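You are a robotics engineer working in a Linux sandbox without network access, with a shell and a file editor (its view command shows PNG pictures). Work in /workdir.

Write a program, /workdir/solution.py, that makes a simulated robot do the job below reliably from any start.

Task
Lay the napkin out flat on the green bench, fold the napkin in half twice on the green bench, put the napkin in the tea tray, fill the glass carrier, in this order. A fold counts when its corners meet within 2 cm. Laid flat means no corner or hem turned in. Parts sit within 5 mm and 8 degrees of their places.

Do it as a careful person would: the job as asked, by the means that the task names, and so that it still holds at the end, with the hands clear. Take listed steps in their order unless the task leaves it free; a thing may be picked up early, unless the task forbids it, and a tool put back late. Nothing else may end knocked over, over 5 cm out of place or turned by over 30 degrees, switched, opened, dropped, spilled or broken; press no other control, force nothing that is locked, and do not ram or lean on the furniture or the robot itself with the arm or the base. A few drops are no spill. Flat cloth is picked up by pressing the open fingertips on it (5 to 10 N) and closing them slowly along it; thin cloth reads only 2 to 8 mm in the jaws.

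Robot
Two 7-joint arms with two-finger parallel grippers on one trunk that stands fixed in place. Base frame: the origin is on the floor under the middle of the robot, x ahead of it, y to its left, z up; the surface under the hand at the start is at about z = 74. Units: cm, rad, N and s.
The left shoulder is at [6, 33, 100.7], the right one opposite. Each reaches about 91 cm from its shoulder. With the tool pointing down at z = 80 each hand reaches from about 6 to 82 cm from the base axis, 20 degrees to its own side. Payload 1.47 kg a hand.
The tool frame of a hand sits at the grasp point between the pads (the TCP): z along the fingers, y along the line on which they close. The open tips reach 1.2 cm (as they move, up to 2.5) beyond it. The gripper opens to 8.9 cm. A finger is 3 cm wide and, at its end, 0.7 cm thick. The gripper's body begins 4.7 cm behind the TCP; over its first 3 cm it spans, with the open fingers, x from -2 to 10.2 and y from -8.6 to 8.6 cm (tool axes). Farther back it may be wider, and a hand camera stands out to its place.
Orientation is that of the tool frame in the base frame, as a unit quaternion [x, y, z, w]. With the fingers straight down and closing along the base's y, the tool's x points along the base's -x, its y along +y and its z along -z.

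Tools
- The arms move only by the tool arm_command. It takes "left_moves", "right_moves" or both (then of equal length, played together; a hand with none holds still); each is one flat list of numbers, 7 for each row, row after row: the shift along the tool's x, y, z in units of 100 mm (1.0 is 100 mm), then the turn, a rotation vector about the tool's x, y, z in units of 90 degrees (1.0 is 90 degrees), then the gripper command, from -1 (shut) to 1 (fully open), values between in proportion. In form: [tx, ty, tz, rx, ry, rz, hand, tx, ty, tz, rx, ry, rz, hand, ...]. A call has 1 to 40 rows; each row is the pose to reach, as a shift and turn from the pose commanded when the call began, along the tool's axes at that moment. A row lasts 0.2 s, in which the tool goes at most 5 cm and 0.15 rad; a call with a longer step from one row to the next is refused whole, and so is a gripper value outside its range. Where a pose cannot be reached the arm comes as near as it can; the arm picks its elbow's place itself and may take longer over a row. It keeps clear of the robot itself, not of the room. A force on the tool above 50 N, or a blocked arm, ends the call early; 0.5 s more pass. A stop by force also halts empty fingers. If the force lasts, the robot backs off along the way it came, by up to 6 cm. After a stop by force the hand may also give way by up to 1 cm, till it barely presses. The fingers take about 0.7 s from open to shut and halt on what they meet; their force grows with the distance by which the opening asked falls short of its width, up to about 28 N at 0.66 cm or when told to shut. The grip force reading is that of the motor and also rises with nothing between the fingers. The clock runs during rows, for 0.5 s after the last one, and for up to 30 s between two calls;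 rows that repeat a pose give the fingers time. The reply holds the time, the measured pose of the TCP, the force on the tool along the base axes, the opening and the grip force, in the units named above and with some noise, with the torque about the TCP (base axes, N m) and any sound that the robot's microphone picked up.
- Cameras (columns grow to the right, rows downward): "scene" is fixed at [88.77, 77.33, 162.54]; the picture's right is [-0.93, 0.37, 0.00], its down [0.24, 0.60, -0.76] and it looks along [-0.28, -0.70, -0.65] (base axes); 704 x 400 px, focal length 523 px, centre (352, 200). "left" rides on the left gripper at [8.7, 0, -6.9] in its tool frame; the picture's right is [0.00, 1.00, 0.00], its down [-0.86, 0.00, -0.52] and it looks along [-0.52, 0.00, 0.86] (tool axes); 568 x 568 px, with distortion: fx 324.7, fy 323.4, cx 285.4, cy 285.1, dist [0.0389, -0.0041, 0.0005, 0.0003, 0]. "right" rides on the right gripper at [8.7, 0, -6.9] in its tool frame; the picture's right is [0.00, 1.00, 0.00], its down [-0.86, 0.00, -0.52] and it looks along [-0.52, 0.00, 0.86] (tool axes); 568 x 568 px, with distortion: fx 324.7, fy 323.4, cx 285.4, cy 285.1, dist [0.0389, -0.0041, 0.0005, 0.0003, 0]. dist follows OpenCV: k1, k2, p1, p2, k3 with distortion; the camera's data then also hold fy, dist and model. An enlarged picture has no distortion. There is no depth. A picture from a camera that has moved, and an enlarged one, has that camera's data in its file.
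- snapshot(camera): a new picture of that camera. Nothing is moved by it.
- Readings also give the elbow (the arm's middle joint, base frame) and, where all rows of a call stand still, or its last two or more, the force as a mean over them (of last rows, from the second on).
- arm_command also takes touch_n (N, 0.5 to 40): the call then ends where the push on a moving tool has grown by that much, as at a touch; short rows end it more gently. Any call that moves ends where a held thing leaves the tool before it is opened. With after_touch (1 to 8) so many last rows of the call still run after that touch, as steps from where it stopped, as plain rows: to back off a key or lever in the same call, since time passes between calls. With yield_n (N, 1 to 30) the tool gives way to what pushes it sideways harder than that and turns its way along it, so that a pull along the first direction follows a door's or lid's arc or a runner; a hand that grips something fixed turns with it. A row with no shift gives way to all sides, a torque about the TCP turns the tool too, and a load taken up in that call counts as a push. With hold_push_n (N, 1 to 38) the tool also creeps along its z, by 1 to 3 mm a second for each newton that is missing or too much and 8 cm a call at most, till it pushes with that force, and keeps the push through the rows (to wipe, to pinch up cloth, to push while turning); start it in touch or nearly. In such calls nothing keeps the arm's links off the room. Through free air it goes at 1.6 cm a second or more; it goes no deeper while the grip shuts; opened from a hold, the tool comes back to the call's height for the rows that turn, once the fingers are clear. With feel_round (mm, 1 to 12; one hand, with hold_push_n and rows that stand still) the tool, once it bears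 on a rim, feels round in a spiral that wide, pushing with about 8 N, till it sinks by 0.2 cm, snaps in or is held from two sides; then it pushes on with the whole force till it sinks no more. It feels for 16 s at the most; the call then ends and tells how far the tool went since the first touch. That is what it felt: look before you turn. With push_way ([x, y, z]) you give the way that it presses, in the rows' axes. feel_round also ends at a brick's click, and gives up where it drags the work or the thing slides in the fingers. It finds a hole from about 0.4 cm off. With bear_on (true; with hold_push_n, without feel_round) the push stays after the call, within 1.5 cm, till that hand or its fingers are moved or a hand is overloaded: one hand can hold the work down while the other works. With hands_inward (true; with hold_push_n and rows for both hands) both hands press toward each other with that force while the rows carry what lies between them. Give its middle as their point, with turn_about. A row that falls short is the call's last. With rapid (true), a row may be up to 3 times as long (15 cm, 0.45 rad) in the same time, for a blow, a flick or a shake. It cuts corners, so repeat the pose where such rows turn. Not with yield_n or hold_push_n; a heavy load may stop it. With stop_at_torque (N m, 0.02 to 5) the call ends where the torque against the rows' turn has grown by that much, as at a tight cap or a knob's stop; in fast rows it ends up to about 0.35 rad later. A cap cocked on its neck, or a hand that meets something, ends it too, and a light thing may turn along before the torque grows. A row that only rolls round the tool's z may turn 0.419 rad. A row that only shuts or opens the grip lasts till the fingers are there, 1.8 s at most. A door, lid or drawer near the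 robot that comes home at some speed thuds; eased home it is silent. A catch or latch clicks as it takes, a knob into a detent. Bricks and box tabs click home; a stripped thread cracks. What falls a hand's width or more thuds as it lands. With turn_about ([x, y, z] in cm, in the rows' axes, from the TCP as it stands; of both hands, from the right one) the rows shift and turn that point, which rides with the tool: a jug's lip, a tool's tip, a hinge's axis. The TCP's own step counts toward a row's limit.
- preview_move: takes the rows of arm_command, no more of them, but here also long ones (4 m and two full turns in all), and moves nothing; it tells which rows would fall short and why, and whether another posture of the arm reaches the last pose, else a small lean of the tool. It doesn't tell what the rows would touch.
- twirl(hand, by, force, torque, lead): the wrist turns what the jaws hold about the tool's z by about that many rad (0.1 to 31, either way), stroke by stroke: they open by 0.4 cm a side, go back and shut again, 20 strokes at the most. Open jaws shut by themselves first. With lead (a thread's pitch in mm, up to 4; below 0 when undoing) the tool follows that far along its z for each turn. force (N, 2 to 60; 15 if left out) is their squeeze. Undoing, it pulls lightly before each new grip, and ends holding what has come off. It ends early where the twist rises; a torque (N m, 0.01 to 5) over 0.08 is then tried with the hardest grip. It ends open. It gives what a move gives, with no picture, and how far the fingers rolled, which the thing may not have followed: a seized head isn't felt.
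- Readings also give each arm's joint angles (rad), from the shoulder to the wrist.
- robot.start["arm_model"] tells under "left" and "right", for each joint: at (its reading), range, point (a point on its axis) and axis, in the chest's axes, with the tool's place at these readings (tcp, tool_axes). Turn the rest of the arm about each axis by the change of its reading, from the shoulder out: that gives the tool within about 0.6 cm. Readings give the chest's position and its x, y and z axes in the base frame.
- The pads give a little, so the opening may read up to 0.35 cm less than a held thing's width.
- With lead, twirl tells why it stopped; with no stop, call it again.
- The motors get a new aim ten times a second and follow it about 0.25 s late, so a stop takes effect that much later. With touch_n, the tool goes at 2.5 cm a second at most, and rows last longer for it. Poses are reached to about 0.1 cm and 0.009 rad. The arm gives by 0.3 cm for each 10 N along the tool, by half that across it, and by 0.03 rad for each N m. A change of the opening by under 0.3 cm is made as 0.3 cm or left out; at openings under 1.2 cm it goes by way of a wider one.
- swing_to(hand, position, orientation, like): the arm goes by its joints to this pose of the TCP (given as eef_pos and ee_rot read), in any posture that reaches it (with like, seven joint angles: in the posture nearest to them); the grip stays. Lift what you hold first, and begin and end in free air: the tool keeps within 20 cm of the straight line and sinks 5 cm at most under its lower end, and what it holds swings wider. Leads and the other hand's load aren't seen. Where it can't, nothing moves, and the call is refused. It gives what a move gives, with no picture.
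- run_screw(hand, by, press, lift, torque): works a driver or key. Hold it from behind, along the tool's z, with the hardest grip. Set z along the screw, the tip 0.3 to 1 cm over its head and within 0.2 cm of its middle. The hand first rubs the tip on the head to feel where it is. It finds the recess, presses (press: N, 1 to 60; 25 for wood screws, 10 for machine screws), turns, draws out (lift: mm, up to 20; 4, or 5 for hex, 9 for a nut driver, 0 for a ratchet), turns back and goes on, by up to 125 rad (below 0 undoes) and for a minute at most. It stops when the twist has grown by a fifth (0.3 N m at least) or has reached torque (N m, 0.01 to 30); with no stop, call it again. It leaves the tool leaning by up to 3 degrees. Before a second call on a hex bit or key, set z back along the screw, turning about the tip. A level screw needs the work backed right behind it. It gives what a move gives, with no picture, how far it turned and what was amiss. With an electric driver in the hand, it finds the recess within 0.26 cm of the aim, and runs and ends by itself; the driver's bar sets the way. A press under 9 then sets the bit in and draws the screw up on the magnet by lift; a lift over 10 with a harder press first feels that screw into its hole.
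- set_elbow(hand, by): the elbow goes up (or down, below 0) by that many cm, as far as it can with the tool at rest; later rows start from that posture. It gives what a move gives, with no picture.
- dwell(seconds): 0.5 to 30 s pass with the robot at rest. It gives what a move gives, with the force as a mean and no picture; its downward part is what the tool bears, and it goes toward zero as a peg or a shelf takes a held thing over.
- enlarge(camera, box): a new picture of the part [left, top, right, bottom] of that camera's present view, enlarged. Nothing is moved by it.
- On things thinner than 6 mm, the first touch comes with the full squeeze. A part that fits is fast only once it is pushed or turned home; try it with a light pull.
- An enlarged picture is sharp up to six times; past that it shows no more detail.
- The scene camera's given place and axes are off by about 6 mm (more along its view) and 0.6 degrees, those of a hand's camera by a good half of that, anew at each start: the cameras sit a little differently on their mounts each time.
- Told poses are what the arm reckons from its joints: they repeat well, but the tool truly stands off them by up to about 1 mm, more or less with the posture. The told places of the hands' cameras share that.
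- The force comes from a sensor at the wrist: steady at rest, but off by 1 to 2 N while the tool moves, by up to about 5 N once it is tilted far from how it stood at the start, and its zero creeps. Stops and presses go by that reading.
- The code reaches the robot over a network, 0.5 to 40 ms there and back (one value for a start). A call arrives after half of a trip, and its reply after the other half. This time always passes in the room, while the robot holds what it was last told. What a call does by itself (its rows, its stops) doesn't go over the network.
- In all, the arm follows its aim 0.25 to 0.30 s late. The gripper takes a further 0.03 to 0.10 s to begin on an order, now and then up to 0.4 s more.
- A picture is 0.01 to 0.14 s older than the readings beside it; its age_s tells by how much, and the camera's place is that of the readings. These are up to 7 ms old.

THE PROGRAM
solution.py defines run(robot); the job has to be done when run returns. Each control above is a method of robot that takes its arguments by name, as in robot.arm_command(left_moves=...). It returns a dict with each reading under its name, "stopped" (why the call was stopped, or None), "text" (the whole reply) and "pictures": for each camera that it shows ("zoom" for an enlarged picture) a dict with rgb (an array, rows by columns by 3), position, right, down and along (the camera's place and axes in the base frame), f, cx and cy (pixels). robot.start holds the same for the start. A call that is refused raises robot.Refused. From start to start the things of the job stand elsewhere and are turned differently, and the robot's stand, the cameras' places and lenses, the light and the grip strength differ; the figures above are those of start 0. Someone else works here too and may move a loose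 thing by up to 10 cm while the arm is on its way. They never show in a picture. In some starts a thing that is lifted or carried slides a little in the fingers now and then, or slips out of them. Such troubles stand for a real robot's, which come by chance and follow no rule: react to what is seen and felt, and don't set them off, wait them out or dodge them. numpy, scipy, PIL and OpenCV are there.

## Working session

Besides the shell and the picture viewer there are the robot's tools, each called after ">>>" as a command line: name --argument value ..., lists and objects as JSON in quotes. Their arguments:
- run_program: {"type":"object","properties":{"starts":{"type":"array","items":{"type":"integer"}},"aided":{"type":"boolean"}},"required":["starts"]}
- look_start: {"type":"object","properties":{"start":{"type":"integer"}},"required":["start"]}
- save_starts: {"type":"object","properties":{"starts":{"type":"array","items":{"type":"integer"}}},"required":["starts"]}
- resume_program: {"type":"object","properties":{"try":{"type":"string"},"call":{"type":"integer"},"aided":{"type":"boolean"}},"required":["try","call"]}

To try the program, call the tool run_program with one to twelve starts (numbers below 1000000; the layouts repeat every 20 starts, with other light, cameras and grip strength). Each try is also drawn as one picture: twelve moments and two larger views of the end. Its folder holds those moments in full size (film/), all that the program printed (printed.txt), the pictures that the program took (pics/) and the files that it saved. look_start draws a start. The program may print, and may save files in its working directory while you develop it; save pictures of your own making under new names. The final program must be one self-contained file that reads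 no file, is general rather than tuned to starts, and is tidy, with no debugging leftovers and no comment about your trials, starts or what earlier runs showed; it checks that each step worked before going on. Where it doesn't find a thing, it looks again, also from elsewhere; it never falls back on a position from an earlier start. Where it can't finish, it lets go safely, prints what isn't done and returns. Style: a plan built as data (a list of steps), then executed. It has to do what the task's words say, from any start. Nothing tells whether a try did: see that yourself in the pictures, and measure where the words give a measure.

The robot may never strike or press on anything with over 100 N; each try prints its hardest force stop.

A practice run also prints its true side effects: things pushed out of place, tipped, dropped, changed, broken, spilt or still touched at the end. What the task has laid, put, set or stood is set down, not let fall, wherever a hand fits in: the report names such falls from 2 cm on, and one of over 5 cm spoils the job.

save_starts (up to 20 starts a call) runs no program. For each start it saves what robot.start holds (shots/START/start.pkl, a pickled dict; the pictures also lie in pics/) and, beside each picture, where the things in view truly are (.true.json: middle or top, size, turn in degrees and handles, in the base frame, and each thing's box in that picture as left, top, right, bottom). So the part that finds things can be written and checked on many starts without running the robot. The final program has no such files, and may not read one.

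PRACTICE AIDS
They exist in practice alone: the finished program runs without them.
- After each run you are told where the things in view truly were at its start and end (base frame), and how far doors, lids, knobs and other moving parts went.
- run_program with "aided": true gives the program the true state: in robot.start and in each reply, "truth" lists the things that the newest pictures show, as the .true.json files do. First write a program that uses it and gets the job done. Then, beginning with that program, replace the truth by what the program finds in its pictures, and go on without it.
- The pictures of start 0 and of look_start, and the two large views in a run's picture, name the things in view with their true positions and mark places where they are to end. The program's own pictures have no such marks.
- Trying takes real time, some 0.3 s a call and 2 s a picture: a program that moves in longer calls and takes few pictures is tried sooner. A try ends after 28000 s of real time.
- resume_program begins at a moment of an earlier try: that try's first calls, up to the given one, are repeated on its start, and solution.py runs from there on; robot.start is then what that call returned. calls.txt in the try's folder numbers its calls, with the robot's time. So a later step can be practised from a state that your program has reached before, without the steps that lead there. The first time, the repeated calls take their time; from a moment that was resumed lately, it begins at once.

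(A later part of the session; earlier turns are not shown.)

```bash
cd /workdir; cat parts/p8*.py
```

```text
# ---------------------------------------------------------------- laying the napkin out
BACK = 0.7          # a hand lands this far inward, so that the cloth outside its fingers is not turned under


@dataclass
class Lay:
    """A way to lay the napkin down: the holds, the heading of the drag and the hands' yaws in it."""
    holds: dict
    cost: float
    by_hem: bool = False    # whether the holds are the two ends of one hem
    way: float = None
    yaws: dict = None


def are_neighbours(a, b):
    """Whether two tips look like the two ends of one hem."""
    return (a.missing is not None and b.missing is not None
            or a.is_corner and b.is_corner and sum(a.stripes + b.stripes) % 2 == 1
            and 20 < norm(a.xy - b.xy) < NAPKIN + 2.5)


def shared_hem(tip, other):
    """Which hem of a corner leads to its neighbour: by the stripes, or else by the way that it points."""
    if tip.missing is None and sum(tip.stripes) == 1:
        return tip.stripes.index(sum(other.stripes) // 2)
    return min((0, 1), key=lambda side: abs(wrap(heading(other.xy - tip.xy) - tip.hems[side])))


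class Spreader:
    """Lifts the napkin by the best corners in sight and drags it down onto the bench, till it lies flat."""

    def __init__(self, arms, bench):
        self.arms, self.bench, self.fingers = arms, bench, Fingers(arms, bench)
        self.held = {}              # the holds that hands still have
        self.failed = []            # where a pinch came to nothing
        self.used = []              # where the hands let go after the last lay by a hem
        self.repeats = 0            # how often in a row that hem was used
        self.flings = 0             # how often the napkin was laid down since it was last let go
        self.centre, self.turn = None, 0.0

    def lay_flat(self):
        self.held, smoothed, strokes = {}, False, 0
        for attempt in range(60):
            free = "left" if "right" in self.held else "right"
            cloth = self.bench.see_napkin(free, whole=not self.held)
            self.centre, self.turn = self.bench.free_spot()
            if smoothed and cloth.stray() < (0.9 if attempt < 14 else 1.1):
                strokes += 1
                if strokes > 2 or not self.unshear(cloth):
                    return
                continue
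            if DBG["t"] > EXP["until"]: break  # DBG
            smoothed = not smoothed and not self.held and cloth.area > 0.88 * NAPKIN ** 2
            if smoothed:
                self.square_up(cloth)
                continue
            lay = self.choose(cloth)
            if self.held and self.flings < 2 and not (lay and lay.by_hem):
                self.lay_by_one()
            elif lay and self.flings < 7 and all(lay.holds.get(hand) is self.held[hand] for hand in self.held):
                self.take_and_lay(lay)
            elif self.held:
                self.let_go(self.held)
            else:
                raise Failure("no part of the napkin is in reach")
        raise Failure("the napkin did not come to lie flat")

    def let_go(self, hands, pull=0.0):
        self.fingers.iron({hand: self.held.pop(hand) for hand in list(hands)}, pull)
        self.flings *= bool(self.held)

    def note_holds(self):
        self.held = {hand: hold.carried_to(self.arms.pose(hand))
                     for hand, hold in self.fingers.still_held(self.held).items()}

    def take_and_lay(self, lay):
        new = {hand: hold for hand, hold in lay.holds.items() if hand not in self.held}
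        self.repeats = self.repeats + 1 if self.is_used(lay.holds) else 1
        reached = self.fingers.approach(new)
        aimed = {hand: self.fingers.aim(hand, hold) if reached else None for hand, hold in new.items()}
        if None not in aimed.values():
            self.held.update(self.fingers.pinch(aimed))
        self.note_holds()
        self.failed += [hold.pose.xy for hand, hold in new.items() if hand not in self.held
                        and (aimed[hand] is None or None not in aimed.values())]
        if len(self.held) == len(lay.holds):
            self.failed, self.used = [], []
            if len(lay.holds) == 1 or not self.lay_by_two(replace(lay, holds=self.held)) and self.held:
                self.lay_by_one()
            self.bench.napkin = self.centre

    def square_up(self, cloth):
        """Press on the corners, two at a time, and draw them out to those of a square."""
        tips = cloth.corners()
        corners = np.array([tip.xy for tip in tips])
        centre = corners.mean(0)
        turn = wrap(heading(corners - centre) - (135, 225, 315, 45)).mean()
        ahead = np.clip((self.centre - centre) @ unit(turn), -5, 5)
        goals = square(centre + ahead * unit(turn), turn, NAPKIN / 2 + 0.3)
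        inward = square(0, turn, -1) * [[1.1 if tip.missing < 0.9 else 2.4] for tip in tips]
        for ends, way in [((0, 1), turn + 180), ((3, 2), turn)][::-1 if ahead > 0 else 1]:
            self.fingers.stroke({hand: (corners[end] + inward[end], goals[end] + inward[end] + 0.2 * unit(way))
                                 for hand, end in zip(HANDS, ends)})
            corners, ahead = corners + ahead * unit(turn), 0.0

    def unshear(self, cloth):
        """Draw out the shorter diagonal of a napkin that lies askew, as it would fold askew. False if it doesn't."""
        corners = cloth.weave.at(square(0, 0, NAPKIN / 2))
        skew = norm(corners[0] - corners[2]) - norm(corners[1] - corners[3])
        trace("   skew", skew)  # DBG
        if abs(skew) < EXP["skew"]:
            return False
        ways = unit(heading(corners - corners.mean(0)))
        starts = corners - 4.5 * ways
        self.fingers.stroke({hand: (starts[end], starts[end] + (abs(skew) / 4 + 0.6) * ways[end])
                             for hand, end in zip(HANDS, (3, 1) if skew > 0 else (0, 2))}, 6)
        return True

    def is_used(self, holds):
        return all(any(norm(hold.tip.xy - place) < 9 for place in self.used) for hold in holds.values())

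    def pairs(self, cloth):
        """Pairs of tips to lift the napkin by, each with a price; a tip and None for one hand."""
        own = [hold.tip for hold in self.held.values()]
        tips = own + [tip for tip in cloth.tips() if all(norm(tip.xy - other.xy) > 9 for other in own)]
        if cloth.area > 0.72 * NAPKIN ** 2:
            corners = [next((tip for tip in own if norm(tip.xy - corner.xy) < 7), corner)
                       for corner in cloth.corners()]
            for a, b in zip(corners, np.roll(corners, 1)):
                alike = a.is_corner and b.is_corner and sum(a.stripes + b.stripes) % 2 == 0
                doubts = [-1.0 if 0.7 < (tip.missing or 0.0) < 1.6 else tip.doubt for tip in (a, b)]
                if are_neighbours(a, b):
                    yield sum(doubts) + 2 * alike + max(0.0, 32 - norm(a.xy - b.xy)) / 2, a, b
        for a, b in itertools.product([tip for tip in tips if tip.is_corner or tip in own], tips + cloth.edges()):
            apart = norm(a.xy - b.xy)
            if are_neighbours(a, b):
                yield 2 + a.doubt + b.doubt + max(0.0, 32 - apart) / 3, a, b
            elif 25 < apart < 48:
                yield 16 + a.doubt + b.doubt / 2 + max(0.0, 36 - apart) / 3 + b.opening / 30, a, b
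        for tip in [] if own else tips + cloth.edges():
            yield 30 + (tip.doubt if tip.is_corner else 20 - norm(tip.xy - cloth.centre) / 3), tip, None

    def choose(self, cloth):
        """The cheapest lay that the arms can do, or None."""
        best = Lay({}, np.inf)
        for price, a, b in sorted(self.pairs(cloth), key=lambda pair: pair[0]):
            for ends in ((a, b), (b, a)):
                tips = {hand: tip for hand, tip in zip(HANDS, ends) if tip is not None}
                kept = {hand: hold for hand, hold in self.held.items() if tips[hand] is hold.tip}
                cost = price + 4 * ("right" not in tips) + 5 * (len(kept) < len(self.held))
                if b is not None:
                    swing = abs(wrap(heading(ends[0].xy - ends[1].xy) - 90))
                    cost += swing / 60 if swing < 150 else np.inf
                if cost >= best.cost:
                    continue
                options = [[kept[hand]] if hand in kept else self.fingers.options(hand, tip)
                           for hand, tip in tips.items()]
                lays = [self.priced(dict(zip(tips, holds)), cost, cloth) for holds in itertools.product(*options)]
                for lay in sorted(lays, key=lambda lay: lay.cost):
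                    if lay.cost < best.cost and (b is None or self.path(lay)):
                        best = lay
        if best.holds: trace("holds", best.cost, best.way, "hem" if best.by_hem else "any", {h: (k.tip.xy, round(k.tip.match, 2), k.tip.stripes, k.pose.numbers[3:6].round(), round(k.way)) for h, k in best.holds.items()}, best.yaws)  # DBG
        return best if best.holds else None

    def priced(self, holds, cost, cloth):
        """The lay that goes with some holds. Jaws that close across the hem would crease all of it."""
        cost += sum(hold.cost + sum(3 for place in self.failed if norm(hold.pose.xy - place) < 2)
                    for hold in holds.values())
        # If a hem did not get the napkin open, it may be a fold that only looks like one.
        cost += (1.5 if cloth.area > 0.93 * NAPKIN ** 2 else 5.0) * self.repeats * self.is_used(holds)
        if len(holds) == 1:
            return Lay(holds, cost)
        left, right = (holds[hand].tip for hand in HANDS)
        across, by_hem = 90 + wrap(heading(left.xy - right.xy) - 90), are_neighbours(left, right)
        inward = (cloth.centre - left.xy) @ unit(across - 90) > 0
        if by_hem and shared_hem(left, right) != shared_hem(right, left):
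            inward = shared_hem(left, right) == 0
        way, yaws = self.turn + 180 * inward, {}
        for hand, tip, other, side in zip(HANDS, (left, right), (right, left), (1, -1)):
            turn = self.turn + 90 - across
            if by_hem:      # the corner's own hem turns into the line between the hands
                turn += wrap(heading(other.xy - tip.xy) - tip.hems[shared_hem(tip, other)])
            wanted = holds[hand].pose.yaw + turn
            limits = bearing(hand, self.centre + 13 * side * unit(self.turn + 90)) + np.array([42, 318])
            yaws[hand] = float(np.clip(wanted, *limits))
            cost += (abs(wanted - yaws[hand]) + abs(wrap(yaws[hand] - self.turn, 180))) / 30 + abs(turn) / 300
        return Lay(holds, cost, by_hem, way, yaws)

    def path(self, lay, span=None):
        """The stops that lift the napkin by two holds and those that lay it down; None if there is no way."""
        holds, way, line = lay.holds, lay.way, self.turn + 90
        shut = {hand: hold.with_jaws(hold.pose, 0.0) for hand, hold in holds.items()}
        left, right = (shut[hand].tip[:2] for hand in HANDS)
        span = span or float(np.clip(norm(left - right) - 1.0, 20.0, 28.0))
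        outside = np.array([turned(holds[hand].tip.xy - shut[hand].tip[:2], lay.yaws[hand] - shut[hand].yaw)
                            for hand in HANDS]) * lay.by_hem
        ahead, aside = np.clip(outside @ unit(way), 1.5, 4.0), -outside.mean(0) @ unit(line)
        length = 30.0 - ahead.mean() if lay.by_hem else 30.0
        offsets = {hand: side * span / 2 * unit(line) + (ahead.mean() - gap) * unit(way)
                   for hand, side, gap in zip(HANDS, (1, -1), ahead)}

        def poses(middle, height, turn=0.0, yaws=lay.yaws):
            return {hand: tips_pose(hand, middle + turned(offset, turn), height, yaws[hand])
                    for hand, offset in offsets.items()}

        for shift in sorted(np.arange(-3, 5, 0.5), key=abs):
            end = self.centre + (NAPKIN / 2 - ahead.mean()) * unit(way) + (aside - shift) * unit(line)
            landing = {hand: self.landing(hand, holds[hand], end + offsets[hand], lay.yaws[hand]) for hand in holds}
            if None not in landing.values():
                break
        else:
            return None
        run = next((run for run in range(40, 26, -1) if (end - run * unit(way))[0] > 24 and all(
            within_reach(*entry) for entry in poses(end - run * unit(way), length + 3).items())), None)
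        if run is None:
            return None
        rise = [{hand: leant_to_reach(hand, pose.over(12)) for hand, pose in shut.items()}]
        for share in (0.33, 0.66, 1):
            rise.append(poses(between((left + right) / 2, self.centre + aside * unit(line), share),
                              min(length + 5, between(18, 1.6 * length, share)),
                              (1 - share) * wrap(heading(left - right) - line),
                              {hand: between(shut[hand].yaw, lay.yaws[hand], share) for hand in holds}))
        # The hanging napkin is swung outward and drawn back fast, so that its lower hem lands trailing.
        swing = ((run, length + 3, max(2, round((run - 14) / 8.5))), (run - 11, length + 2, 1),
                 (0.6 * run - 1, length - 9, 1), (0.2 * run + 5, 12, 1))
        down = [{**poses(end - rest * unit(way), height), "rows": rows, "step": 14.8}
                for rest, height, rows in swing]
        landed = {hand: pose.over(0.6).but(xy=pose.xy - BACK * holds[hand].outward(pose))
                  for hand, pose in landing.items()}
        down += [{**{hand: pose.over(4) for hand, pose in landing.items()}, "step": 2.5}, {**landed, "step": 1.2}]
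        opened = {hand: hold.pose for hand, hold in holds.items()}
        coming = [{**opened, hand: leant_to_reach(hand, opened[hand].over(height))}
                  for hand in HANDS for height in (6, 18) if holds[HANDS[hand == "left"]] in self.held.values()
                  and hand not in self.held]
        if min(gap_between(stop) for stop in [opened, shut, *coming, *rise, down[0], landed]) < 2.0:
            return None
        self.run = run  # DBG
        return rise, down

    def landing(self, hand, hold, xy, yaw):
        """The pose, if any, in which a shut hand can press its pleat on the bench at xy and open."""
        opened = hold.with_jaws(Pose(*xy, 0, yaw, grip=0.0), hold.pose.grip + SPREAD)
        room = self.fingers.pressing(hand, opened.xy, yaw, opened.grip)
        fits = room and abs(room.pose.yaw - yaw) < 1 and self.bench.surface(xy) == BENCH
        return hold.with_jaws(room.pose, 0.0) if fits else None

    def lay_by_two(self, lay):
        """Let the napkin hang from both hands, draw it taut and drag it down. False if that went wrong."""
        arms, line = self.arms, unit(self.turn + 90)
        path = self.path(lay)
        done = path is not None and not arms.move(*path[0]) and all(map(arms.holds, HANDS))
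        if done:
            arms.move({hand: arms.pose(hand).but(xy=arms.pose(hand).xy + 7 * side * line)
                       for hand, side in zip(HANDS, (1, -1))}, step=1.0, touch_n=2.5)
            taut = (arms.pose("left").tip - arms.pose("right").tip)[:2] @ line
            trace("   taut", taut, "run", self.run, [arms.width(h) for h in HANDS])  # DBG
            trace_truth("   hung")  # DBG
            rise, down = self.path(lay, float(np.clip(taut - 0.8, 20.0, 31.0))) or path
            done = not arms.move(rise[-1], *down, fast=True) and all(map(arms.holds, HANDS))
            trace_truth("   laid %s" % [arms.pose(h).tip[:2].round(1) for h in HANDS])  # DBG
        self.note_holds()
        if done and lay.by_hem:
            self.used = [hold.tip.xy for hold in self.held.values()]
            self.let_go(HANDS, BACK + 0.8)
        elif done:
            best = max(HANDS, key=lambda hand: self.held[hand].tip.match)
            self.flings += 2
            self.let_go([hand for hand in HANDS if hand != best or not self.held[best].tip.is_corner])
        elif len(self.held) == 2:
            self.fingers.give_up()
            self.held = {}
        return done

    def lay_by_one(self):
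        """Let the napkin hang from one hand and drag it down slantwise, for the other hand to take."""
        (hand, hold), = self.held.items()
        arms, side = self.arms, SIDE[hand]
        other, length = HANDS[hand == "left"], 43.5
        way = self.turn + 180 - side * (28 if hand == "right" else 12)
        end = self.centre + 13.5 * unit(self.turn + 180) + side * (11 if hand == "right" else 6) * unit(self.turn + 90)
        yaw = hold.pose.yaw + wrap(way - hold.tip.outward + (0, 70, -70)[self.flings % 3])
        yaw = np.clip(yaw, *(bearing(hand, end) + np.array([50, 310])))
        self.flings += 1
        run = next((run for run in range(54, 30, -1)
                    if within_reach(hand, tips_pose(hand, end - run * unit(way), length + 1.5, yaw))), 30)
        arms.park(other)
        start = arms.pose(hand)
        stopped = arms.move({hand: leant_to_reach(hand, start.but(z=start.z + 12))},
                            {hand: tips_pose(hand, self.centre, length + 4, yaw)}, step=7.0, fast=True)
        down = [{hand: tips_pose(hand, end - rest * unit(way), height, yaw), "step": step} for rest, height, step
                in ((run, length + 1.5, 11), (run / 2 + 2, length / 2 + 3, 11), (6, 6, 11), (0, 4, 2.5))]
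        stopped = stopped or arms.move(*down, fast=True)
        trace_truth("   kite %s run %d" % (self.flings, run))  # DBG
        self.note_holds()
        if stopped:
            self.fingers.give_up()
            self.held = {}
```

```bash
cd /workdir; cat parts/p9*.py parts/pa*.py parts/pb*.py
```

```text
# ---------------------------------------------------------------- folding the napkin and moving it
RUN = 23.0          # length of the drag that lays a fold down
FOLD_PINCH = 3.6    # opening of the jaws for the first fold; more layers take the widest


def are_workable(poses):
    return all(within_reach(*entry) for entry in poses.items()) and gap_between(poses) > 2.0


class Folder:
    """Folds the napkin by lifting it at its middle line and drawing it down with both halves trailing."""

    def __init__(self, arms, bench):
        self.arms, self.bench, self.fingers = arms, bench, Fingers(arms, bench)
        self.way = None             # heading from the napkin's middle to its newest fold

    def take(self, holds, pinch):
        if not self.fingers.approach(holds):
            raise Failure("the hands did not get over the napkin")
        if len(pinch(holds)) < len(holds):
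            raise Failure("the pinch did not take")

    def carry(self, *stops, step):
        if self.arms.move(*stops, step=step) or not all(self.arms.holds(hand) for hand in stops[0]):
            raise Failure("the napkin slipped from the fingers or caught on something")

    def drape_poses(self, holds, middle, way, height, trail=0.0):
        """The poses of two hands that hold a fold across a way, with its middle at a place and height."""
        left, right = (holds[hand].pose.tip[:2] for hand in HANDS)
        turn = wrap(way - 90 - heading(left - right), 180)
        half = (norm(left - right) / 2 + EXP["taut"]) * unit(heading(left - right) + turn)
        return {hand: tips_pose(hand, middle + SIDE[hand] * half, height, hold.pose.yaw + turn, 0.0,
                                turned(hold.pose.lean, turn) - trail * hold.trail * unit(way))
                for hand, hold in holds.items()}

    def runway(self, holds, wish, way, width):
        """The place nearest to a wish at which a drag along a way can end, with room for cloth and hands."""
        posts, pleat = self.bench.posts(), holds["left"].pleat
        axes, best = unit(way + np.array([0, 90])), (np.inf, None)
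        for shift in sorted(itertools.product(np.arange(-8, 9), np.arange(-3, 3.1, 0.5)), key=norm):
            end = wish + shift @ axes
            local = np.abs((posts[:, :2] - end) @ axes.T + ((RUN - pleat) / 2, 0)) - ((RUN + pleat) / 2 + 1, width / 2)
            room = (norm(np.maximum(local, 0)) + np.minimum(local.max(1), 0) - posts[:, 2]).min()
            cost = 0.2 * norm(shift) + max(0.0, 1.0 - room)
            if cost >= best[0]:
                continue
            low = [self.drape_poses(holds, end + ahead * unit(way), way, 0.4) for ahead in (-4, 0, pleat + 0.5)]
            room = min(clearance(pose.but(grip=3.0), posts) for stop in low for pose in stop.values())
            low.append(self.drape_poses(holds, end, way, 0.4, 1))
            room = min(room, *(clearance(pose, posts) for pose in low[-1].values()))
            cost += 4 * max(0.0, 0.9 - room)
            high = self.drape_poses(holds, end - RUN * unit(way), way, NAPKIN / 2 - pleat + 3)
            if cost < best[0] and room > 0.2 and all(map(are_workable, low + [high])):
                best = (cost, end)
        trace("   runway", best, wish)  # DBG
        return best[1]

    def drape(self, holds, end, way):
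        """Let the napkin hang from its pleats, then draw it down toward end, flat enough to sweep the hems back."""
        arms, pleat = self.arms, holds["left"].pleat
        left, right = (holds[hand].pose.tip[:2] for hand in HANDS)
        hang = NAPKIN / 2 - pleat
        swing = wrap(heading(left - right) + 90 - way, 180)
        self.carry(*(self.drape_poses(holds, between((left + right) / 2, end - RUN * unit(way), share),
                                      way + (1 - share) * swing, height)
                     for share, height in ((0, 7), (0.4, hang), (1, hang + 3))), step=3.5)
        arms.reading = arms.robot.dwell(seconds=1.0)
        trace_gaps("   hung way %.0f" % way)  # DBG
        self.carry(*(self.drape_poses(holds, end - rest * unit(way), way, height, trail) for rest, height, trail
                     in ((RUN - 1, hang + 1.2, 0), (12, hang - 2.3, 0), (2, 1.6, 1), (0, 0.4, 1))), step=2.0)
        trace_gaps("   landed")  # DBG
        self.lay_over(self.drape_poses(holds, end, way, 0.4), way, pleat)
        self.way, self.bench.napkin = way, end - (NAPKIN / 4 - pleat) * unit(way)

    def lay_over(self, poses, way, pleat):
        """Open the jaws a little, push the standing pleats over forward and press them down."""
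        def shifted(ahead, up):
            return {hand: tips_pose(hand, pose.tip[:2] + ahead * unit(way), 0.35 + up, pose.yaw, 3.0, pose.lean)
                    for hand, pose in poses.items()}

        ajar = {hand: self.arms.pose(hand).but(grip=1.6).over(0.3) for hand in HANDS}
        self.arms.move({**ajar, "rows": 3}, shifted(0, 0.1), shifted(0.5, 0.6 * pleat),
                       shifted(1.5 + 0.6 * pleat, 0.45 * pleat), shifted(1.5 + 0.7 * pleat, 0.1), step=0.9)
        self.arms.move(shifted(1.5 + 0.7 * pleat, 5.0))
        self.arms.withdraw()

    def fold_once(self):
        weaves = [cloth.weave for cloth in self.bench.see_both_ways()]
        weaves = [weave for weave in weaves if weave and weave.rows == (10, 10)]
        trace("   weaves", [(w.crossings, w.at((0, 0))) for w in weaves])  # DBG
        if not weaves:
            raise Failure("the napkin does not lie smooth")
        centre, turn = self.bench.free_spot()
        for inside in (2.5, 3.5, 4.5):
            holds = {}
            for hand in HANDS:
                points = [(ahead + EXP["shift1"], SIDE[hand] * (NAPKIN / 2 - inside)) for ahead in (-3, 0, 3)]
                near, middle, far = np.mean([weave.at(points) for weave in weaves], 0)
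                holds[hand] = self.fingers.pressing(hand, middle, heading(far - near) + 180 - 90 * SIDE[hand],
                                                    FOLD_PINCH, play=0.0)
            if None not in holds.values():
                end = self.runway(holds, centre - 14 * unit(turn), turn + 180, NAPKIN)
                if end is not None:
                    self.take(holds, self.fingers.pinch)
                    return self.drape(holds, end, turn + 180)
        raise Failure("there is no room for the first fold")

    def fold_again(self):
        cloths = self.bench.see_both_ways(36, BENCH + 0.4)
        dump_views("strip", cloths, self.way)  # DBG
        ends = np.mean([cloth.ends_of_side(self.way + 180) for cloth in cloths], 0)
        turn = heading(ends[1] - ends[0]) % 360 + 90 + EXP["skew2"]
        inside = ends.mean(0) + 8 * unit(turn) + EXP["shift2"] * unit(turn - 90 * EXP["dir2"])
        at_fold, at_hems = (inside + np.mean([cloth.depth(inside, way) for cloth in cloths]) * unit(way)
                            for way in (turn, turn + 180))
        trace("   sides", ends.tolist(), at_fold, at_hems, turn)  # DBG
        for lean in (28, 31, 34):
            holds = {"left": self.fingers.pressing("left", at_fold - 2.4 * unit(turn), turn - 180, EXP["open2"], [lean], 0),
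                     "right": self.fingers.pressing("right", at_hems + EXP["hem2"] * unit(turn), turn, EXP["open2"], [0], 0)}
            if None not in holds.values() and are_workable({hand: hold.pose for hand, hold in holds.items()}):
                middle = np.mean([hold.pose.tip[:2] for hold in holds.values()], 0)
                holds["right"].trail = EXP["trail2"]
                for hold in holds.values():
                    hold.way = turn - 90 if EXP["asym"] else None
                way = turn + 90 * EXP["dir2"]
                end = self.runway(holds, middle + 7 * unit(way), way, NAPKIN / 2 + 2)
                if end is not None:
                    self.take(holds, self.fingers.gather)
                    return self.drape(holds, end, way)
        raise Failure("there is no room for the second fold")

    def put_in_tray(self):
        """Gather the folded napkin beside its fold, draw it down into the tray and smooth it there."""
        arms, tray = self.arms, self.bench.tray
        cloths = self.bench.see_both_ways(32, BENCH + 0.6)
        dump_views("stack", cloths, self.way)  # DBG
        middle, turn, size = (np.mean(values, 0) for values in zip(*(cloth.frame(self.way) for cloth in cloths)))
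        offset = (size[0] / 2 - 1.6 - OPEN / 2) * unit(turn) + EXP["aside3"] * unit(turn + 90)
        hold = self.fingers.pressing("right", middle + offset, turn - 90, OPEN, play=0.0)
        if hold is None:
            raise Failure("there is no room to take the folded napkin")
        hold.way = turn     # the finger nearer to the corners stays where it is, so that they stay together
        self.take({"right": hold}, self.fingers.gather)
        swing = wrap(tray[2] - turn, 90)
        start, way = arms.pose("right"), turn + swing
        end = tray[:2] + turned(offset, swing) - OPEN / 2 * unit(way)

        def at(ahead, height, grip=0.0):
            return {"right": tips_pose("right", end + ahead * unit(way), TRAY_FLOOR - BENCH + height,
                                       hold.pose.yaw + swing, grip)}

        self.carry(*({"right": start.but(xy=start.xy - back * unit(turn)).over(height)}
                     for back, height in ((2, 4), (4, 10))), step=2.0)
        trace_gaps("   up")  # DBG
        self.carry(at(-9, 9.5), step=3.0)
        self.carry(at(-4.5, 4.6), at(0, 0.8), step=1.0)
        trace_gaps("   landed")  # DBG
        arms.move(*({**at(grip / 2, height, grip), "rows": 2} for grip, height
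                    in ((0, 0.55), (2.2, 0.3), (4.5, 0.15), (6.7, 0.1), (OPEN, 0.1), (OPEN, 0.1))))
        trace("   ironed", arms.force("right"), arms.pose("right").z)  # DBG
        arms.move(at(OPEN / 2, 5, OPEN), step=2.0)
        self.way, self.bench.napkin = way, tray[:2]

    def misfit(self, sizes, height, z):
        """By how much the napkin is larger or smaller than it would be if its edges met."""
        cloth = self.bench.see_napkin(height=height, z=z)
        trace_fold("fold1" if sizes[1] > 20 else "fold2" if z < BENCH + 0.8 else "tray", cloth, self.way)  # DBG
        return np.abs(cloth.frame(self.way)[2] - sizes).max()

    def check_strip(self):
        return "its edges do not meet" if self.misfit((17.0, 33.7), 36, BENCH + 0.4) > 1.3 else None

    def check_square(self):
        return "its edges do not meet" if self.misfit((17.2, 17.2), 30, BENCH + 0.6) > 1.5 else None

    def check_in_tray(self):
        return "its edges do not meet" if self.misfit((16.8, 17.2), 30, TRAY_FLOOR + 0.6) > 2.0 else None


# ---------------------------------------------------------------- filling the carrier
GRIP_HEIGHT = GLASS_RIM - 0.6       # height of the TCP when it holds a standing glass
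SEAT = 0.4                          # a glass stands this much higher in the carrier
CARRY = GRIP_HEIGHT + 18.0          # at this height the glass is clear of the carrier's handle


class Loader:
    """Stands the glasses in the rings of the carrier."""

    def __init__(self, arms, bench):
        self.arms, self.bench = arms, bench
        self.taken = None           # the hand that has a glass, and its pose where it took it

    def grip_pose(self, hand, xy, lean, opening, posts, liked):
        """The cheapest pose round a glass at xy, with its price; it is inf if there is none."""
        best = (np.inf, None)
        for yaw in bearing(hand, xy) + np.arange(30, 331, 6):
            pose = Pose(*xy, GRIP_HEIGHT + abs(lean) / 18, yaw, *(lean * unit(yaw)), opening)
            if within_reach(hand, pose) and within_reach(hand, pose.but(z=pose.z + 6)):
                room = clearance(pose.but(z=pose.z + SEAT), posts)
                price = 3 * max(0.0, 1.2 - room) + abs(yaw - liked) / 200 + norm(xy - SHOULDER[hand][:2]) / 50
                if room > 0.15 and price < best[0]:
                    best = (price, pose)
        return best

    def choose(self):
        """The hand, glass and ring for the next move, and the poses at the glass and at the ring."""
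        bench, rings = self.bench, ring_places(self.bench.carrier)
        ring = max(set(range(4)) - bench.filled, key=lambda ring: rings[ring][0])
        for lean, hand in itertools.product((0, -6, 6, -12, 12, -18, 18, -24, 24), HANDS):
            price, place = self.grip_pose(hand, rings[ring], lean, 6.3, bench.posts(), 180)
            if place is not None:
                price, pick, glass = min(((*self.grip_pose(hand, glass, lean, 7.2, bench.posts(glass), place.yaw),
                                           glass) for glass in bench.glasses), key=lambda entry: entry[0])
                if pick is not None:
                    return hand, glass, ring, pick, place
        raise Failure("no glass and ring are both in reach")

    def load_glass(self):
        hand, glass, ring, pick, place = self.choose()
        trace("glass", hand, glass, ring, pick.numbers, place.numbers)  # DBG
        self.take(hand, glass, pick)
        self.stand(hand, ring, place)

    def make_room(self):
        """Set the carrier or a glass farther off if it leaves the napkin no room to lie flat."""
        bench = self.bench
        for _ in range(4):
            centre, turn = bench.free_spot()
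            rooms = [square_distance(places, centre, turn, NAPKIN / 2).min() - FLOOR_RADIUS
                     for places in (ring_places(bench.carrier), *bench.glasses)]
            trace("rooms", rooms)  # DBG
            if min(rooms) > 0.3:
                return
            if np.argmin(rooms) == 0:
                self.shift_carrier(centre)
            else:
                self.shift_glass(bench.glasses[np.argmin(rooms) - 1])

    def shift_carrier(self, centre):
        """Lift the carrier by its handle, set it down farther from a place and look where it stands."""
        arms, bench, carrier = self.arms, self.bench, self.bench.carrier
        glasses, rings = np.reshape(bench.glasses, (-1, 2)), ring_places(carrier)
        shift = max(8 * unit(np.arange(30, 121, 10)), key=lambda shift: 0.2 * shift[1]
                    + min(11.0, norm(rings[:, None] + shift - glasses).min(initial=11.0)))
        pose = Pose(*carrier[:2], HANDLE_TOP - 0.3, 90 + wrap(carrier[2], 90), grip=6.0)
        if not arms.travel({"left": pose.raised(8)}) or self.lower("left", pose, 4) > 0.4:
            raise Moved("the hand did not get round the carrier's handle")
        pose = pose.but(grip=0.0)
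        arms.move({"left": pose})
        trace("   handle", arms.width("left"), shift)  # DBG
        if arms.holds("left"):
            goal = pose.but(xy=pose.xy + shift)
            arms.move({"left": pose.raised(0.6)}, {"left": goal.raised(0.6)}, {"left": goal.raised(-0.1)},
                      step=0.5, touch_n=8)
        self.release("left")
        seen = find_carrier(bench.view("left", carrier[:2] + shift, 28, [150, 90]), carrier[:2] + shift, 20)
        trace("   carrier", seen)  # DBG
        if seen is None:
            raise Moved("the carrier is not where it was set down")
        bench.note_carrier(seen)

    def shift_glass(self, glass):
        """Stand a glass on the nearest free place beyond the others."""
        arms, bench = self.arms, self.bench
        posts = bench.posts(glass)
        places = [place for shift in itertools.product(range(-12, 13, 3), range(8, 40, 3))
                  if (place := glass + shift)[0] > max(32.0, bench.front + 6)
                  and (norm(posts[:, :2] - place) - posts[:, 2]).min() > 8]
        price, pose = self.grip_pose("left", glass, 0, 7.2, posts, 90)
        if pose is None or not places:
            raise Failure("a glass stands in the napkin's way")
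        goal = pose.but(xy=min(places, key=lambda place: norm(place - glass)), z=pose.z - 0.5, grip=0.0)
        self.take("left", glass, pose)
        if not arms.travel({"left": self.over("left", goal)}) or self.lower("left", goal, 3) > 2.8:
            raise Failure("a glass could not be set aside")
        self.check_grip("left")
        self.release("left")
        bench.glasses.append(goal.xy)

    def over(self, hand, pose):
        return leant_to_reach(hand, pose.but(z=CARRY))

    def lower(self, hand, pose, touch):
        """Go straight down to a pose till something is felt. Returns how far above it the hand stopped."""
        self.arms.move({hand: pose.but(z=pose.z + 6)}, {hand: pose}, step=1.0, touch_n=touch)
        return self.arms.pose(hand).z - pose.z

    def rise(self, hand):
        pose = self.arms.pose(hand)
        self.arms.move({hand: pose.but(z=max(pose.z, GRIP_HEIGHT + 6))}, {hand: self.over(hand, pose)}, step=2.5)

    def take(self, hand, glass, pose):
        """Look at a glass with the hand turned as it will grip it, so that the camera's errors cancel; lift it."""
        arms, bench = self.arms, self.bench
        seen = find_glasses(bench.view(hand, glass, 30, [pose.yaw, 180]), glass, 8)
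        trace("   seen", seen)  # DBG
        if not any(norm(place - glass) < 1.2 for place in seen):
            raise Moved("a glass is no longer where it stood")
        pose = pose.but(xy=min(seen, key=lambda place: norm(place - glass)))
        if not arms.travel({hand: self.over(hand, pose)}) or self.lower(hand, pose, 4) > 0.4:
            raise Failure("the hand did not get round the glass")
        arms.move({hand: pose.but(grip=0.0)})
        self.taken = hand, pose
        trace("   gripped", arms.width(hand), arms.pose(hand).z)  # DBG
        if not 4.7 < arms.width(hand) < 5.9:
            raise Failure("the glass was not gripped")
        bench.glasses = [other for other in bench.glasses if other is not glass]
        self.rise(hand)

    def check_grip(self, hand):
        trace("   carrying", self.arms.width(hand), self.arms.force(hand))  # DBG
        if self.arms.width(hand) < 4.5:
            raise Failure("a glass slipped from the fingers")

    def stand(self, hand, ring, pose):
        """Lower the glass into a ring till it stands on the carrier's floor, and let it go."""
        arms, bench = self.arms, self.bench
        self.check_grip(hand)
        carrier = find_carrier(bench.view(hand, bench.carrier[:2], 35, [pose.yaw, 180]), bench.carrier[:2], 20)
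        trace("   carrier", carrier)  # DBG
        if carrier is None or not bench.note_carrier(carrier):
            raise Moved("the carrier is no longer where it stood")
        pose = pose.but(xy=ring_places(bench.carrier)[ring], z=pose.z + SEAT - 0.6, grip=0.0)
        if not arms.travel({hand: self.over(hand, pose)}):
            raise Failure("the hand did not get over the carrier")
        short = self.lower(hand, pose, 3)
        trace("   lowered", short, arms.force(hand), arms.pose(hand).xy - pose.xy)  # DBG
        self.check_grip(hand)
        if short > 2.8:
            raise Failure("a glass did not go into its ring")
        self.release(hand)
        bench.filled.add(ring)

    def release(self, hand):
        self.arms.move({hand: self.arms.pose(hand).but(grip=6.3), "rows": 3})
        self.taken = None
        self.rise(hand)

    def give_up(self):
        """Stand a glass that is still held back where it came from."""
        if self.taken:
            hand, pose = self.taken
            if self.arms.holds(hand) and self.arms.pose(hand).z > pose.z + 0.5:
                self.rise(hand)
                pose = pose.but(z=pose.z - 0.5, grip=0.0)
                self.arms.travel({hand: self.over(hand, pose)})
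                self.lower(hand, pose, 3)
            self.release(hand)


# ---------------------------------------------------------------- the plan
@dataclass
class Step:
    """A part of the job. Its check returns what is amiss, if anything."""
    name: str
    act: object
    check: object = None
    back_to: str = None     # the step to begin again with when it goes wrong; by default itself
    tries: int = 3


def make_plan(spreader, folder, loader):
    room = "make room for the napkin"
    return [Step(room, loader.make_room),
            Step("lay the napkin out flat", spreader.lay_flat, None, room),
            Step("fold the napkin in half", folder.fold_once, folder.check_strip, room, EXP["tries"]),
            Step("fold the napkin in half again", folder.fold_again, folder.check_square, room, EXP["tries"]),
            Step("put the napkin in the tray", folder.put_in_tray, folder.check_in_tray, room, EXP["tries"]),
            *(Step(f"stand glass {number} in the carrier", loader.load_glass) for number in (1, 2, 3, 4))]


def execute(plan, bench, let_go):
    """Do the steps in order, going back where one fails. Returns what is not done."""
    names, amiss, index = [step.name for step in plan], {}, 0
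    while index < len(plan):
        step = plan[index]
        try:
            if not bench.known:
                bench.survey()
            step.act()
            amiss[step.name], stuck = step.check and step.check(), False
        except (Failure, bench.arms.robot.Refused) as failure:
            amiss[step.name], stuck = str(failure), True
            let_go()
            bench.known &= not isinstance(failure, Moved)
        print(f"{step.name}: {amiss[step.name] or 'done'}")
        trace("STEP", step.name, ":", amiss[step.name])  # DBG
        step.tries -= bool(amiss[step.name])
        if DBG["t"] > EXP["until"] and index < 5: step.tries = 0  # DBG
        if amiss[step.name] and step.tries > 0:
            index = names.index(step.back_to or step.name)
        elif stuck:
            break
        else:
            index += 1
    return [name for name in names[:index] if amiss[name]] + names[index:]


def run(robot):
    arms = Arms(robot)
    bench = Bench(arms)
    spreader, folder, loader = Spreader(arms, bench), Folder(arms, bench), Loader(arms, bench)

    def let_go():
        loader.give_up()
        spreader.fingers.give_up()

    undone = execute(make_plan(spreader, folder, loader), bench, let_go)
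    for hand in HANDS:
        arms.park(hand)
    print("Not done: " + "; ".join(undone) if undone else "The job is done.")
```

```bash
cd /workdir; cat dev/dbg.py; echo ------; cat dev/x10.py; echo -----; cat dev/r11.py; echo ----; cat dev/mkrs.py; echo ----; cat dev/short.py; echo ----; cat dev/h9.py; echo; cat dev/lv.py; cat dev/ed.py; cat dev/draw.py
```

```text
import time as _time, pickle as _pickle
np.set_printoptions(precision=2,suppress=True,linewidth=220)
_T0=_time.time(); DBG={'n':0,'robot':None,'truth':None,'t':0,'call':0}
def trace(*a):
    import re
    line=' '.join(['%.0f'%DBG['t']]+[str(v) for v in a])
    line=re.sub(r'np.float\d+\(([^)]*)\)',r'\1',line).replace('array(','').replace('])',']').replace("'",'')
    line=re.sub(r'(\d\.\d\d)\d+',r'\1',re.sub(r' +',' ',line)).replace('[ ','[').replace(' ,',',').replace(' ]',']')
    with open('log.txt','a') as f: print(line,file=f)
def truth(name='napkin'):
    return [t for t in DBG['truth'] or [] if t['name']==name]
def own():
    t=truth(); return np.array(t[0]['own_corners']) if t else None
def trace_move(arms,goal):
    r=arms.reading; DBG['t']=r['time_s']
    odd=[l[:200] for l in r['text'].split('\n') if 'short' in l or 'sound' in l]
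    with open('moves.txt','a') as f:
        print(DBG['call'],'%.1f'%r['time_s'],'real %.0f'%(_time.time()-_T0),*[f"{h[0]} {arms.pose(h).numbers[:6].round(1)} w{arms.width(h)} F{r[h+'_wrist_force']} J{np.degrees(r[h+'_joint angles']).round().astype(int)}" for h in goal],r['stopped'] or '',*odd,file=f)
    if odd or r['stopped'] and not ('as was asked' in r['stopped'] and min(g.z for g in goal.values())>100): trace('   !!',(r['stopped'] or '')[:90],*odd,*[g.numbers for g in goal.values()])
def trace_truth(tag):
    t=truth()
    if t: trace(tag,'call',DBG['call'],'truth',t[0]['own_corners'],t[0]['lies_open'],t[0]['top_z'])
def save(im,tag):
    DBG['n']+=1; cv2.putText(im,'%d %s t%.0f c%d'%(DBG['n'],tag,DBG['t'],DBG['call']),(4,im.shape[0]-6),0,0.5,(255,255,255),1,cv2.LINE_AA); cv2.imwrite('d%02d_%s.jpg'%(DBG['n'],tag),im)
def trace_cloth(c,tag='top',extra=()):
    save(draw_cloth(c,truth=own(),extra=extra),tag)
    if tag=='top': trace_truth('   seen area %.0f whole %s'%(c.area,c.found and c.whole))
class Spy:
    def __init__(s,robot): s._r=robot; s.Refused=robot.Refused; s.start=robot.start; DBG['truth']=robot.start.get('truth'); DBG['t']=robot.start.get('time_s',0)
    def __getattr__(s,k):
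        def call(**kw):
            DBG['call']+=1
            o=getattr(s._r,k)(**kw)
            if o.get('truth'):
                names={t['name'] for t in o['truth']}
                for t in o['truth']:
                    old=[u for u in DBG.setdefault('seen',[]) if u['name']==t['name']]
                    if t['name']!='napkin' and 'centre' in t and not any(norm(np.subtract(u['centre'],t['centre']))<0.7 for u in old):
                        if len(old)>=(4 if 'glass' == t['name'][-5:] else 1) and t['centre'][2]<81: trace('   MOVED',t['name'],t['centre'],t.get('tilt'),'call',DBG['call'])
                        DBG['seen'].append(t)
                DBG['truth']=o['truth']+[t for t in DBG['truth'] or [] if t['name'] not in names]
            return o
        return call
def trace_gaps(tag):
    C=own()
    if C is None: return
    D=norm(C[:,None]-C)
    trace(tag,'call',DBG['call'],C.tolist(),truth()[0]['lies_open'],truth()[0]['top_z'],'pairs',np.sort(D[np.triu_indices(4,1)])[[0,1,5]])
def trace_fold(tag,c,way):
    trace_gaps(tag); trace('   frame',*c.frame(way),'area %.3f'%(c.area/NAPKIN**2),'mid',[t['centre'] for t in truth()])
    save(draw_cloth(Cloth(Map(c.chart.view,c.centre,20 if tag=='fold1' else 14,c.chart.z,cell=0.08 if tag=='fold1' else 0.056)),tips=[],truth=own()),tag)
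def dump_views(tag,cloths,way):
    DBG['v']=DBG.get('v',0)+1
    _pickle.dump(dict(tag=tag,way=way,t=DBG['t'],own=own(),truth=truth(),views=[({**c.chart.view.picture,'rgb':cv2.imencode('.png',c.chart.view.picture['rgb'])[1]},c.chart.view.place,c.chart.view.axes,c.centre,c.chart.z) for c in cloths]),open('views%02d_%s.pkl'%(DBG['v'],tag),'wb'))
------
import os,random
EXP=dict(tries=9,until=560,shift1=0.0,shift2=0.0,hem2=1.0,push2=10,aside3=1.5,skew=0.6)
def run(robot):
    v=int(os.getcwd().split('start')[-1]); robot=Spy(robot); rnd=random.Random(v)
    arms=Arms(robot); bench=Bench(arms); S=Spreader(arms,bench); F=Folder(arms,bench); L=Loader(arms,bench); fails=0
    while fails<8 and DBG['t']<EXP['until']:
        try:
            if not bench.known: bench.survey()
            EXP.update(hem2=rnd.choice([0.8,1.4]),push2=rnd.choice([8,10]),aside3=rnd.choice([1.0,2.5])); trace('EXP',EXP)
            L.make_room(); S.lay_flat(); trace('DONE lay_flat'); trace('FLAT',0,own().tolist())
            F.fold_once(); trace('CHECK',F.check_strip())
            F.fold_again(); trace('CHECK',F.check_square())
            C=own()
            if norm(C[:,None]-C).max()<4:
                F.put_in_tray(); trace('CHECK',F.check_in_tray())
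                dump_views('tray',bench.see_both_ways(30,TRAY_FLOOR+0.6),F.way)
            else: dump_views('stack',bench.see_both_ways(32,BENCH+0.6),F.way)
            if DBG['t']>EXP['until']-130: break
        except Failure as e:
            trace('FAIL',e); fails+=1; L.give_up(); S.fingers.give_up(); S.held={}
            if isinstance(e,Moved): bench.known=False
-----
EXP=dict(tries=9,until=1e9,shift1=0.0,shift2=0.5,skew2=0,hem2=1.2,push2=9,aside3=1.5,skew=0.6,taut=-0.05,trail2=35,asym=0,free2=0.3,near=1.8,open2=8.9,extra=0.0,dir2=1)
def rel(tag,way):
    C=own(); A=unit(way+np.array([180,90])); L=C[:,:2]@A.T
    trace(tag,'call',DBG['call'],'len',L[:,0]-L[:,0].min(),'side',L[:,1]-L[:,1].min(),'z',C[:,2]-74,'max %.2f'%norm(C[:,None]-C).max(),truth()[0]['lies_open'],truth()[0]['top_z'])
def close(arms,b,tag):
    c=own()[:,:2].mean(0); v=b.view('right',c,20,[arms.pose('right').yaw,180])
    save(np.ascontiguousarray(v.picture['rgb'][...,::-1]),'s_'+tag)
def push(arms,F,start,end,force):
    way=heading(end-start)
    holds=[h for h in (F.fingers.pressing('right',start,way+t,0.0) for t in (90,270)) if h]
    pose=min(holds,key=lambda h:h.cost+abs(h.pose.yaw-180)/100).pose
    arms.travel({'right':pose.over(4)}); down=F.fingers.touch_down({'right':pose})
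    arms.move({**down,'rows':3},{'right':down['right'].tip_at(end),'step':0.5},hold_push_n=force)
    rel('   pushed %s'%arms.force('right'),F.way)
    arms.move({'right':arms.pose('right').but(xy=arms.pose('right').xy-0.2*unit(way)).raised(3)},step=1.0)
    arms.reading=arms.robot.dwell(seconds=1.0); rel('   left',F.way)
def run(robot):
    arms,b=restore(robot); F=Folder(arms,b); F.way=180
    kind=['edge','press'][ticket()%2]; trace('VARIANT',kind,EXP)
    trace_gaps('fold1'); F.fold_again(); trace_gaps('fold2'); rel('folded',F.way); close(arms,b,'folded')
    A=unit(F.way+np.array([180,90]))
    for k in (0,1):
        L=own()[:,:2]@A.T; lo,hi=L.min(0),L.max(0)
        if hi[k]-lo[k]<0.9: continue
        s=np.zeros(2); s[1-k]=L[L[:,k].argmax(),1-k]-1.0; e=s.copy()
        if kind=='edge': s[k]=hi[k]+1.5; e[k]=lo[k]+0.7+0.2
        else: s[k]=hi[k]-0.8+0.7; e[k]=lo[k]+0.7-0.3
        push(arms,F,s@A,e@A,2.5); close(arms,b,'pushed%d'%k)
----
# mkrs.py RUN_startS ... : writes dev/rs.py with the bench state of those runs
import sys,re
out={}
for name in sys.argv[1:]:
    L=[l for l in open(f'/workdir/runs/{name}/log.txt') if ' stock ' in l][-1]
    n=[float(v) for v in re.findall(r'-?\d+\.?\d*',L.split('stock')[1])]
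    out[int(name.split('start')[1])]=n
open('/workdir/dev/rs.py','w').write('STOCK=%r\n'%out+'''
import os
def ticket():
    for i in range(999):
        try: os.close(os.open('/tmp/ticket_%d'%i,os.O_CREAT|os.O_EXCL)); return i
        except FileExistsError: pass
def restore(robot):
    robot=Spy(robot); arms=Arms(robot); b=Bench(arms); n=np.array(STOCK[int(os.getcwd().split('start')[-1])])
    arms.mounts={'left':n[:6],'right':n[6:12]}; b.tray=n[13:16]; b.carrier=n[16:19]; b.glasses=list(n[19:27].reshape(4,2)); b.front=n[-1]; b.known=True
    b.napkin=np.array(truth()[0]['centre'][:2]); arms.aside['right']=b.tray[1]-4
    return arms,b
def shot(arms,hand,tag):
    save(np.ascontiguousarray(arms.look(hand).picture['rgb'][...,::-1]),'s_'+tag)
def zoom(arms,tag,at,half=60):
    c=View(arms.robot.snapshot(camera='scene')['pictures']['scene']).pixels(at).astype(int)
    im=arms.robot.enlarge(camera='scene',box=[int(v) for v in (c[0]-half,c[1]-half,c[0]+half,c[1]+half)])['pictures']['zoom']['rgb']
    save(np.ascontiguousarray(im[...,::-1]),'s_'+tag)
''')
----
import sys,re
run=sys.argv[1]
for s in sys.argv[2].split(','):
    out=[]
    for l in open(f'/workdir/runs/{run}_start{s}/log.txt'):
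        t=l.split()[0]; w=l.split()
        if ' seen area' in l: out.append('['+(l.split(']] ')[-1].split()[0] if ']]' in l else '?')+']')
        elif ' holds ' in l: out.append('h%.0f/%s/%s'%(float(w[2]),w[3].split('.')[0],w[4][0]))
        elif 'lifted' in l: out.append(l.split('lifted ')[1].strip().replace(' ','').replace('0.','.')[1:-1])
        elif 'taut' in l: out.append('t%.0f'%float(w[2]))
        elif ' kite ' in l: out.append('K')
        elif w[1] in('fold1','fold2','tray') and 'pairs' in l: out.append(w[1].upper()+l.split('pairs')[1].strip())
        elif ' weave ' in l: out.append('W%.1f'%max(map(float,re.findall(r'\d+\.\d*',l.split('corners')[1]))))
        elif '!!' in l and 'changed by as much' not in l: out.append('!!('+l.split('!!')[1].strip()[:70]+')')
        elif 'DONE lay' in l or 'FAIL' in l or 'refused' in l or 'no route' in l: out.append('<'+l.strip()[:70]+'>')
    print(s+':',' '.join(out))
----
import sys,re,glob,numpy as np
np.set_printoptions(precision=1,suppress=True,linewidth=200,floatmode='fixed',sign=' ')
def C(l): return np.array(eval(re.search(r'\[\[.*?\]\]',l).group(0)))
U=lambda a:np.array([np.cos(np.radians(a)),np.sin(np.radians(a))])
for pat in sys.argv[1:]:
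  for f in sorted(glob.glob('/workdir/runs/'+pat+'/log.txt')):
    L=open(f).read().split('\n'); strip=None; st={}
    for i,l in enumerate(L):
        w=l.split()
        if len(w)<2: continue
        if w[1] in('VARIANT',): print(f.split('/')[-2],l.split('shift1')[-1])
        if w[1]=='fold1': strip=C(l); st={}
        if w[1]=="sides": turn=float(w[-1]) if "]" not in w[-1] else 180.0
        if strip is None: continue
        if w[1]=='hung' and w[2]=='way': way=float(w[3]); st['hung']=C(l)
        if w[1] in('gathered','shut','landed') and '[[' in l and w[1] not in st: st[w[1]]=C(l); st['w'+w[1]]=l.split('call')[0].split(w[1])[1]
        if w[1]=='fold2' and 'hung' in st:
            F=C(l); u=U(way); ax=U(turn+180)
            s=strip[:,:2]@u; B=np.argsort(s)[2:]; T=np.argsort(s)[:2]
            # in = nearer to the bench in the strip
            key=lambda k:(strip[k,2]+st['gathered'][k,2]+st['shut'][k,2])
            Bi,Bo=sorted(B,key=key); Ti=[k for k in T if (k-Bi)%2==1][0]; To=[k for k in T if k!=Ti][0]
            o=[int(v) for v in (Bo,Bi,Ti,To)]; c=lambda v:v-v.mean()
            print(f.split('/')[-2][:12].ljust(12),o,'strip out',np.array([s[Bi]-s[Bo],s[To]-s[Ti]]),'x',c(strip[o,:2]@ax),'| hung',c(-st['hung'][o,2]),'x',c(st['hung'][o,:2]@ax),'| end',c(-F[o,:2]@u),'x',c(F[o,:2]@ax),l.split()[-1],st['wshut'])

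exec(open('/workdir/dev/load.py').read())
import pickle
def trace(*a): pass
def load_views(f,half=26,cell=0.1,front=0):
    d=pickle.load(open(f,'rb')); out=[]
    for pic,place,axes,centre,z in d['views']:
        pic=dict(pic,rgb=cv2.imdecode(pic['rgb'],1)); v=View(pic); v.place,v.axes=place,axes
        out.append(Cloth(Map(v,centre,half,z,cell),centre[0]-half+2))
    return d,out
def sub(f,a,b):
    f='/workdir/'+f; s=open(f).read(); assert s.count(a)==1,(f,s.count(a),a); open(f,'w').write(s.replace(a,b))
def cut(f,a,b,new):
    f='/workdir/'+f; s=open(f).read(); assert s.count(a)==1,(f,s.count(a),a); i=s.index(a); j=s.index(b,i) if b else len(s); open(f,'w').write(s[:i]+new+s[j:])
def draw_cloth(c,tips=None,truth=None,extra=(),scale=1.0):
    m=c.chart; im=np.ascontiguousarray(m.rgb[:,:,::-1].clip(0,255).astype(np.uint8))
    px=lambda p:tuple(int(round(v)) for v in (np.asarray(p)[:2]-m.origin)/m.cell)
    if c.found:
        for p in c.outline[::8]: cv2.circle(im,px(p),1,(255,255,0),-1)
        for t in (c.tips() if tips is None else tips):
            col=(0,255,0) if t.is_corner else (0,0,255)
            cv2.circle(im,px(t.xy),4,col,1)
            if t.match>0: cv2.putText(im,'%.2f/%d'%(t.match,sum(t.stripes)),px(t.xy+2.2*unit(t.outward)-[2,0]),0,0.45,col,1,cv2.LINE_AA)
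    for p in (truth if truth is not None else []): cv2.drawMarker(im,px(p),(255,0,255),cv2.MARKER_TILTED_CROSS,9,2)
    for p in extra: cv2.drawMarker(im,px(p),(0,255,255),cv2.MARKER_CROSS,11,1)
    return im
```

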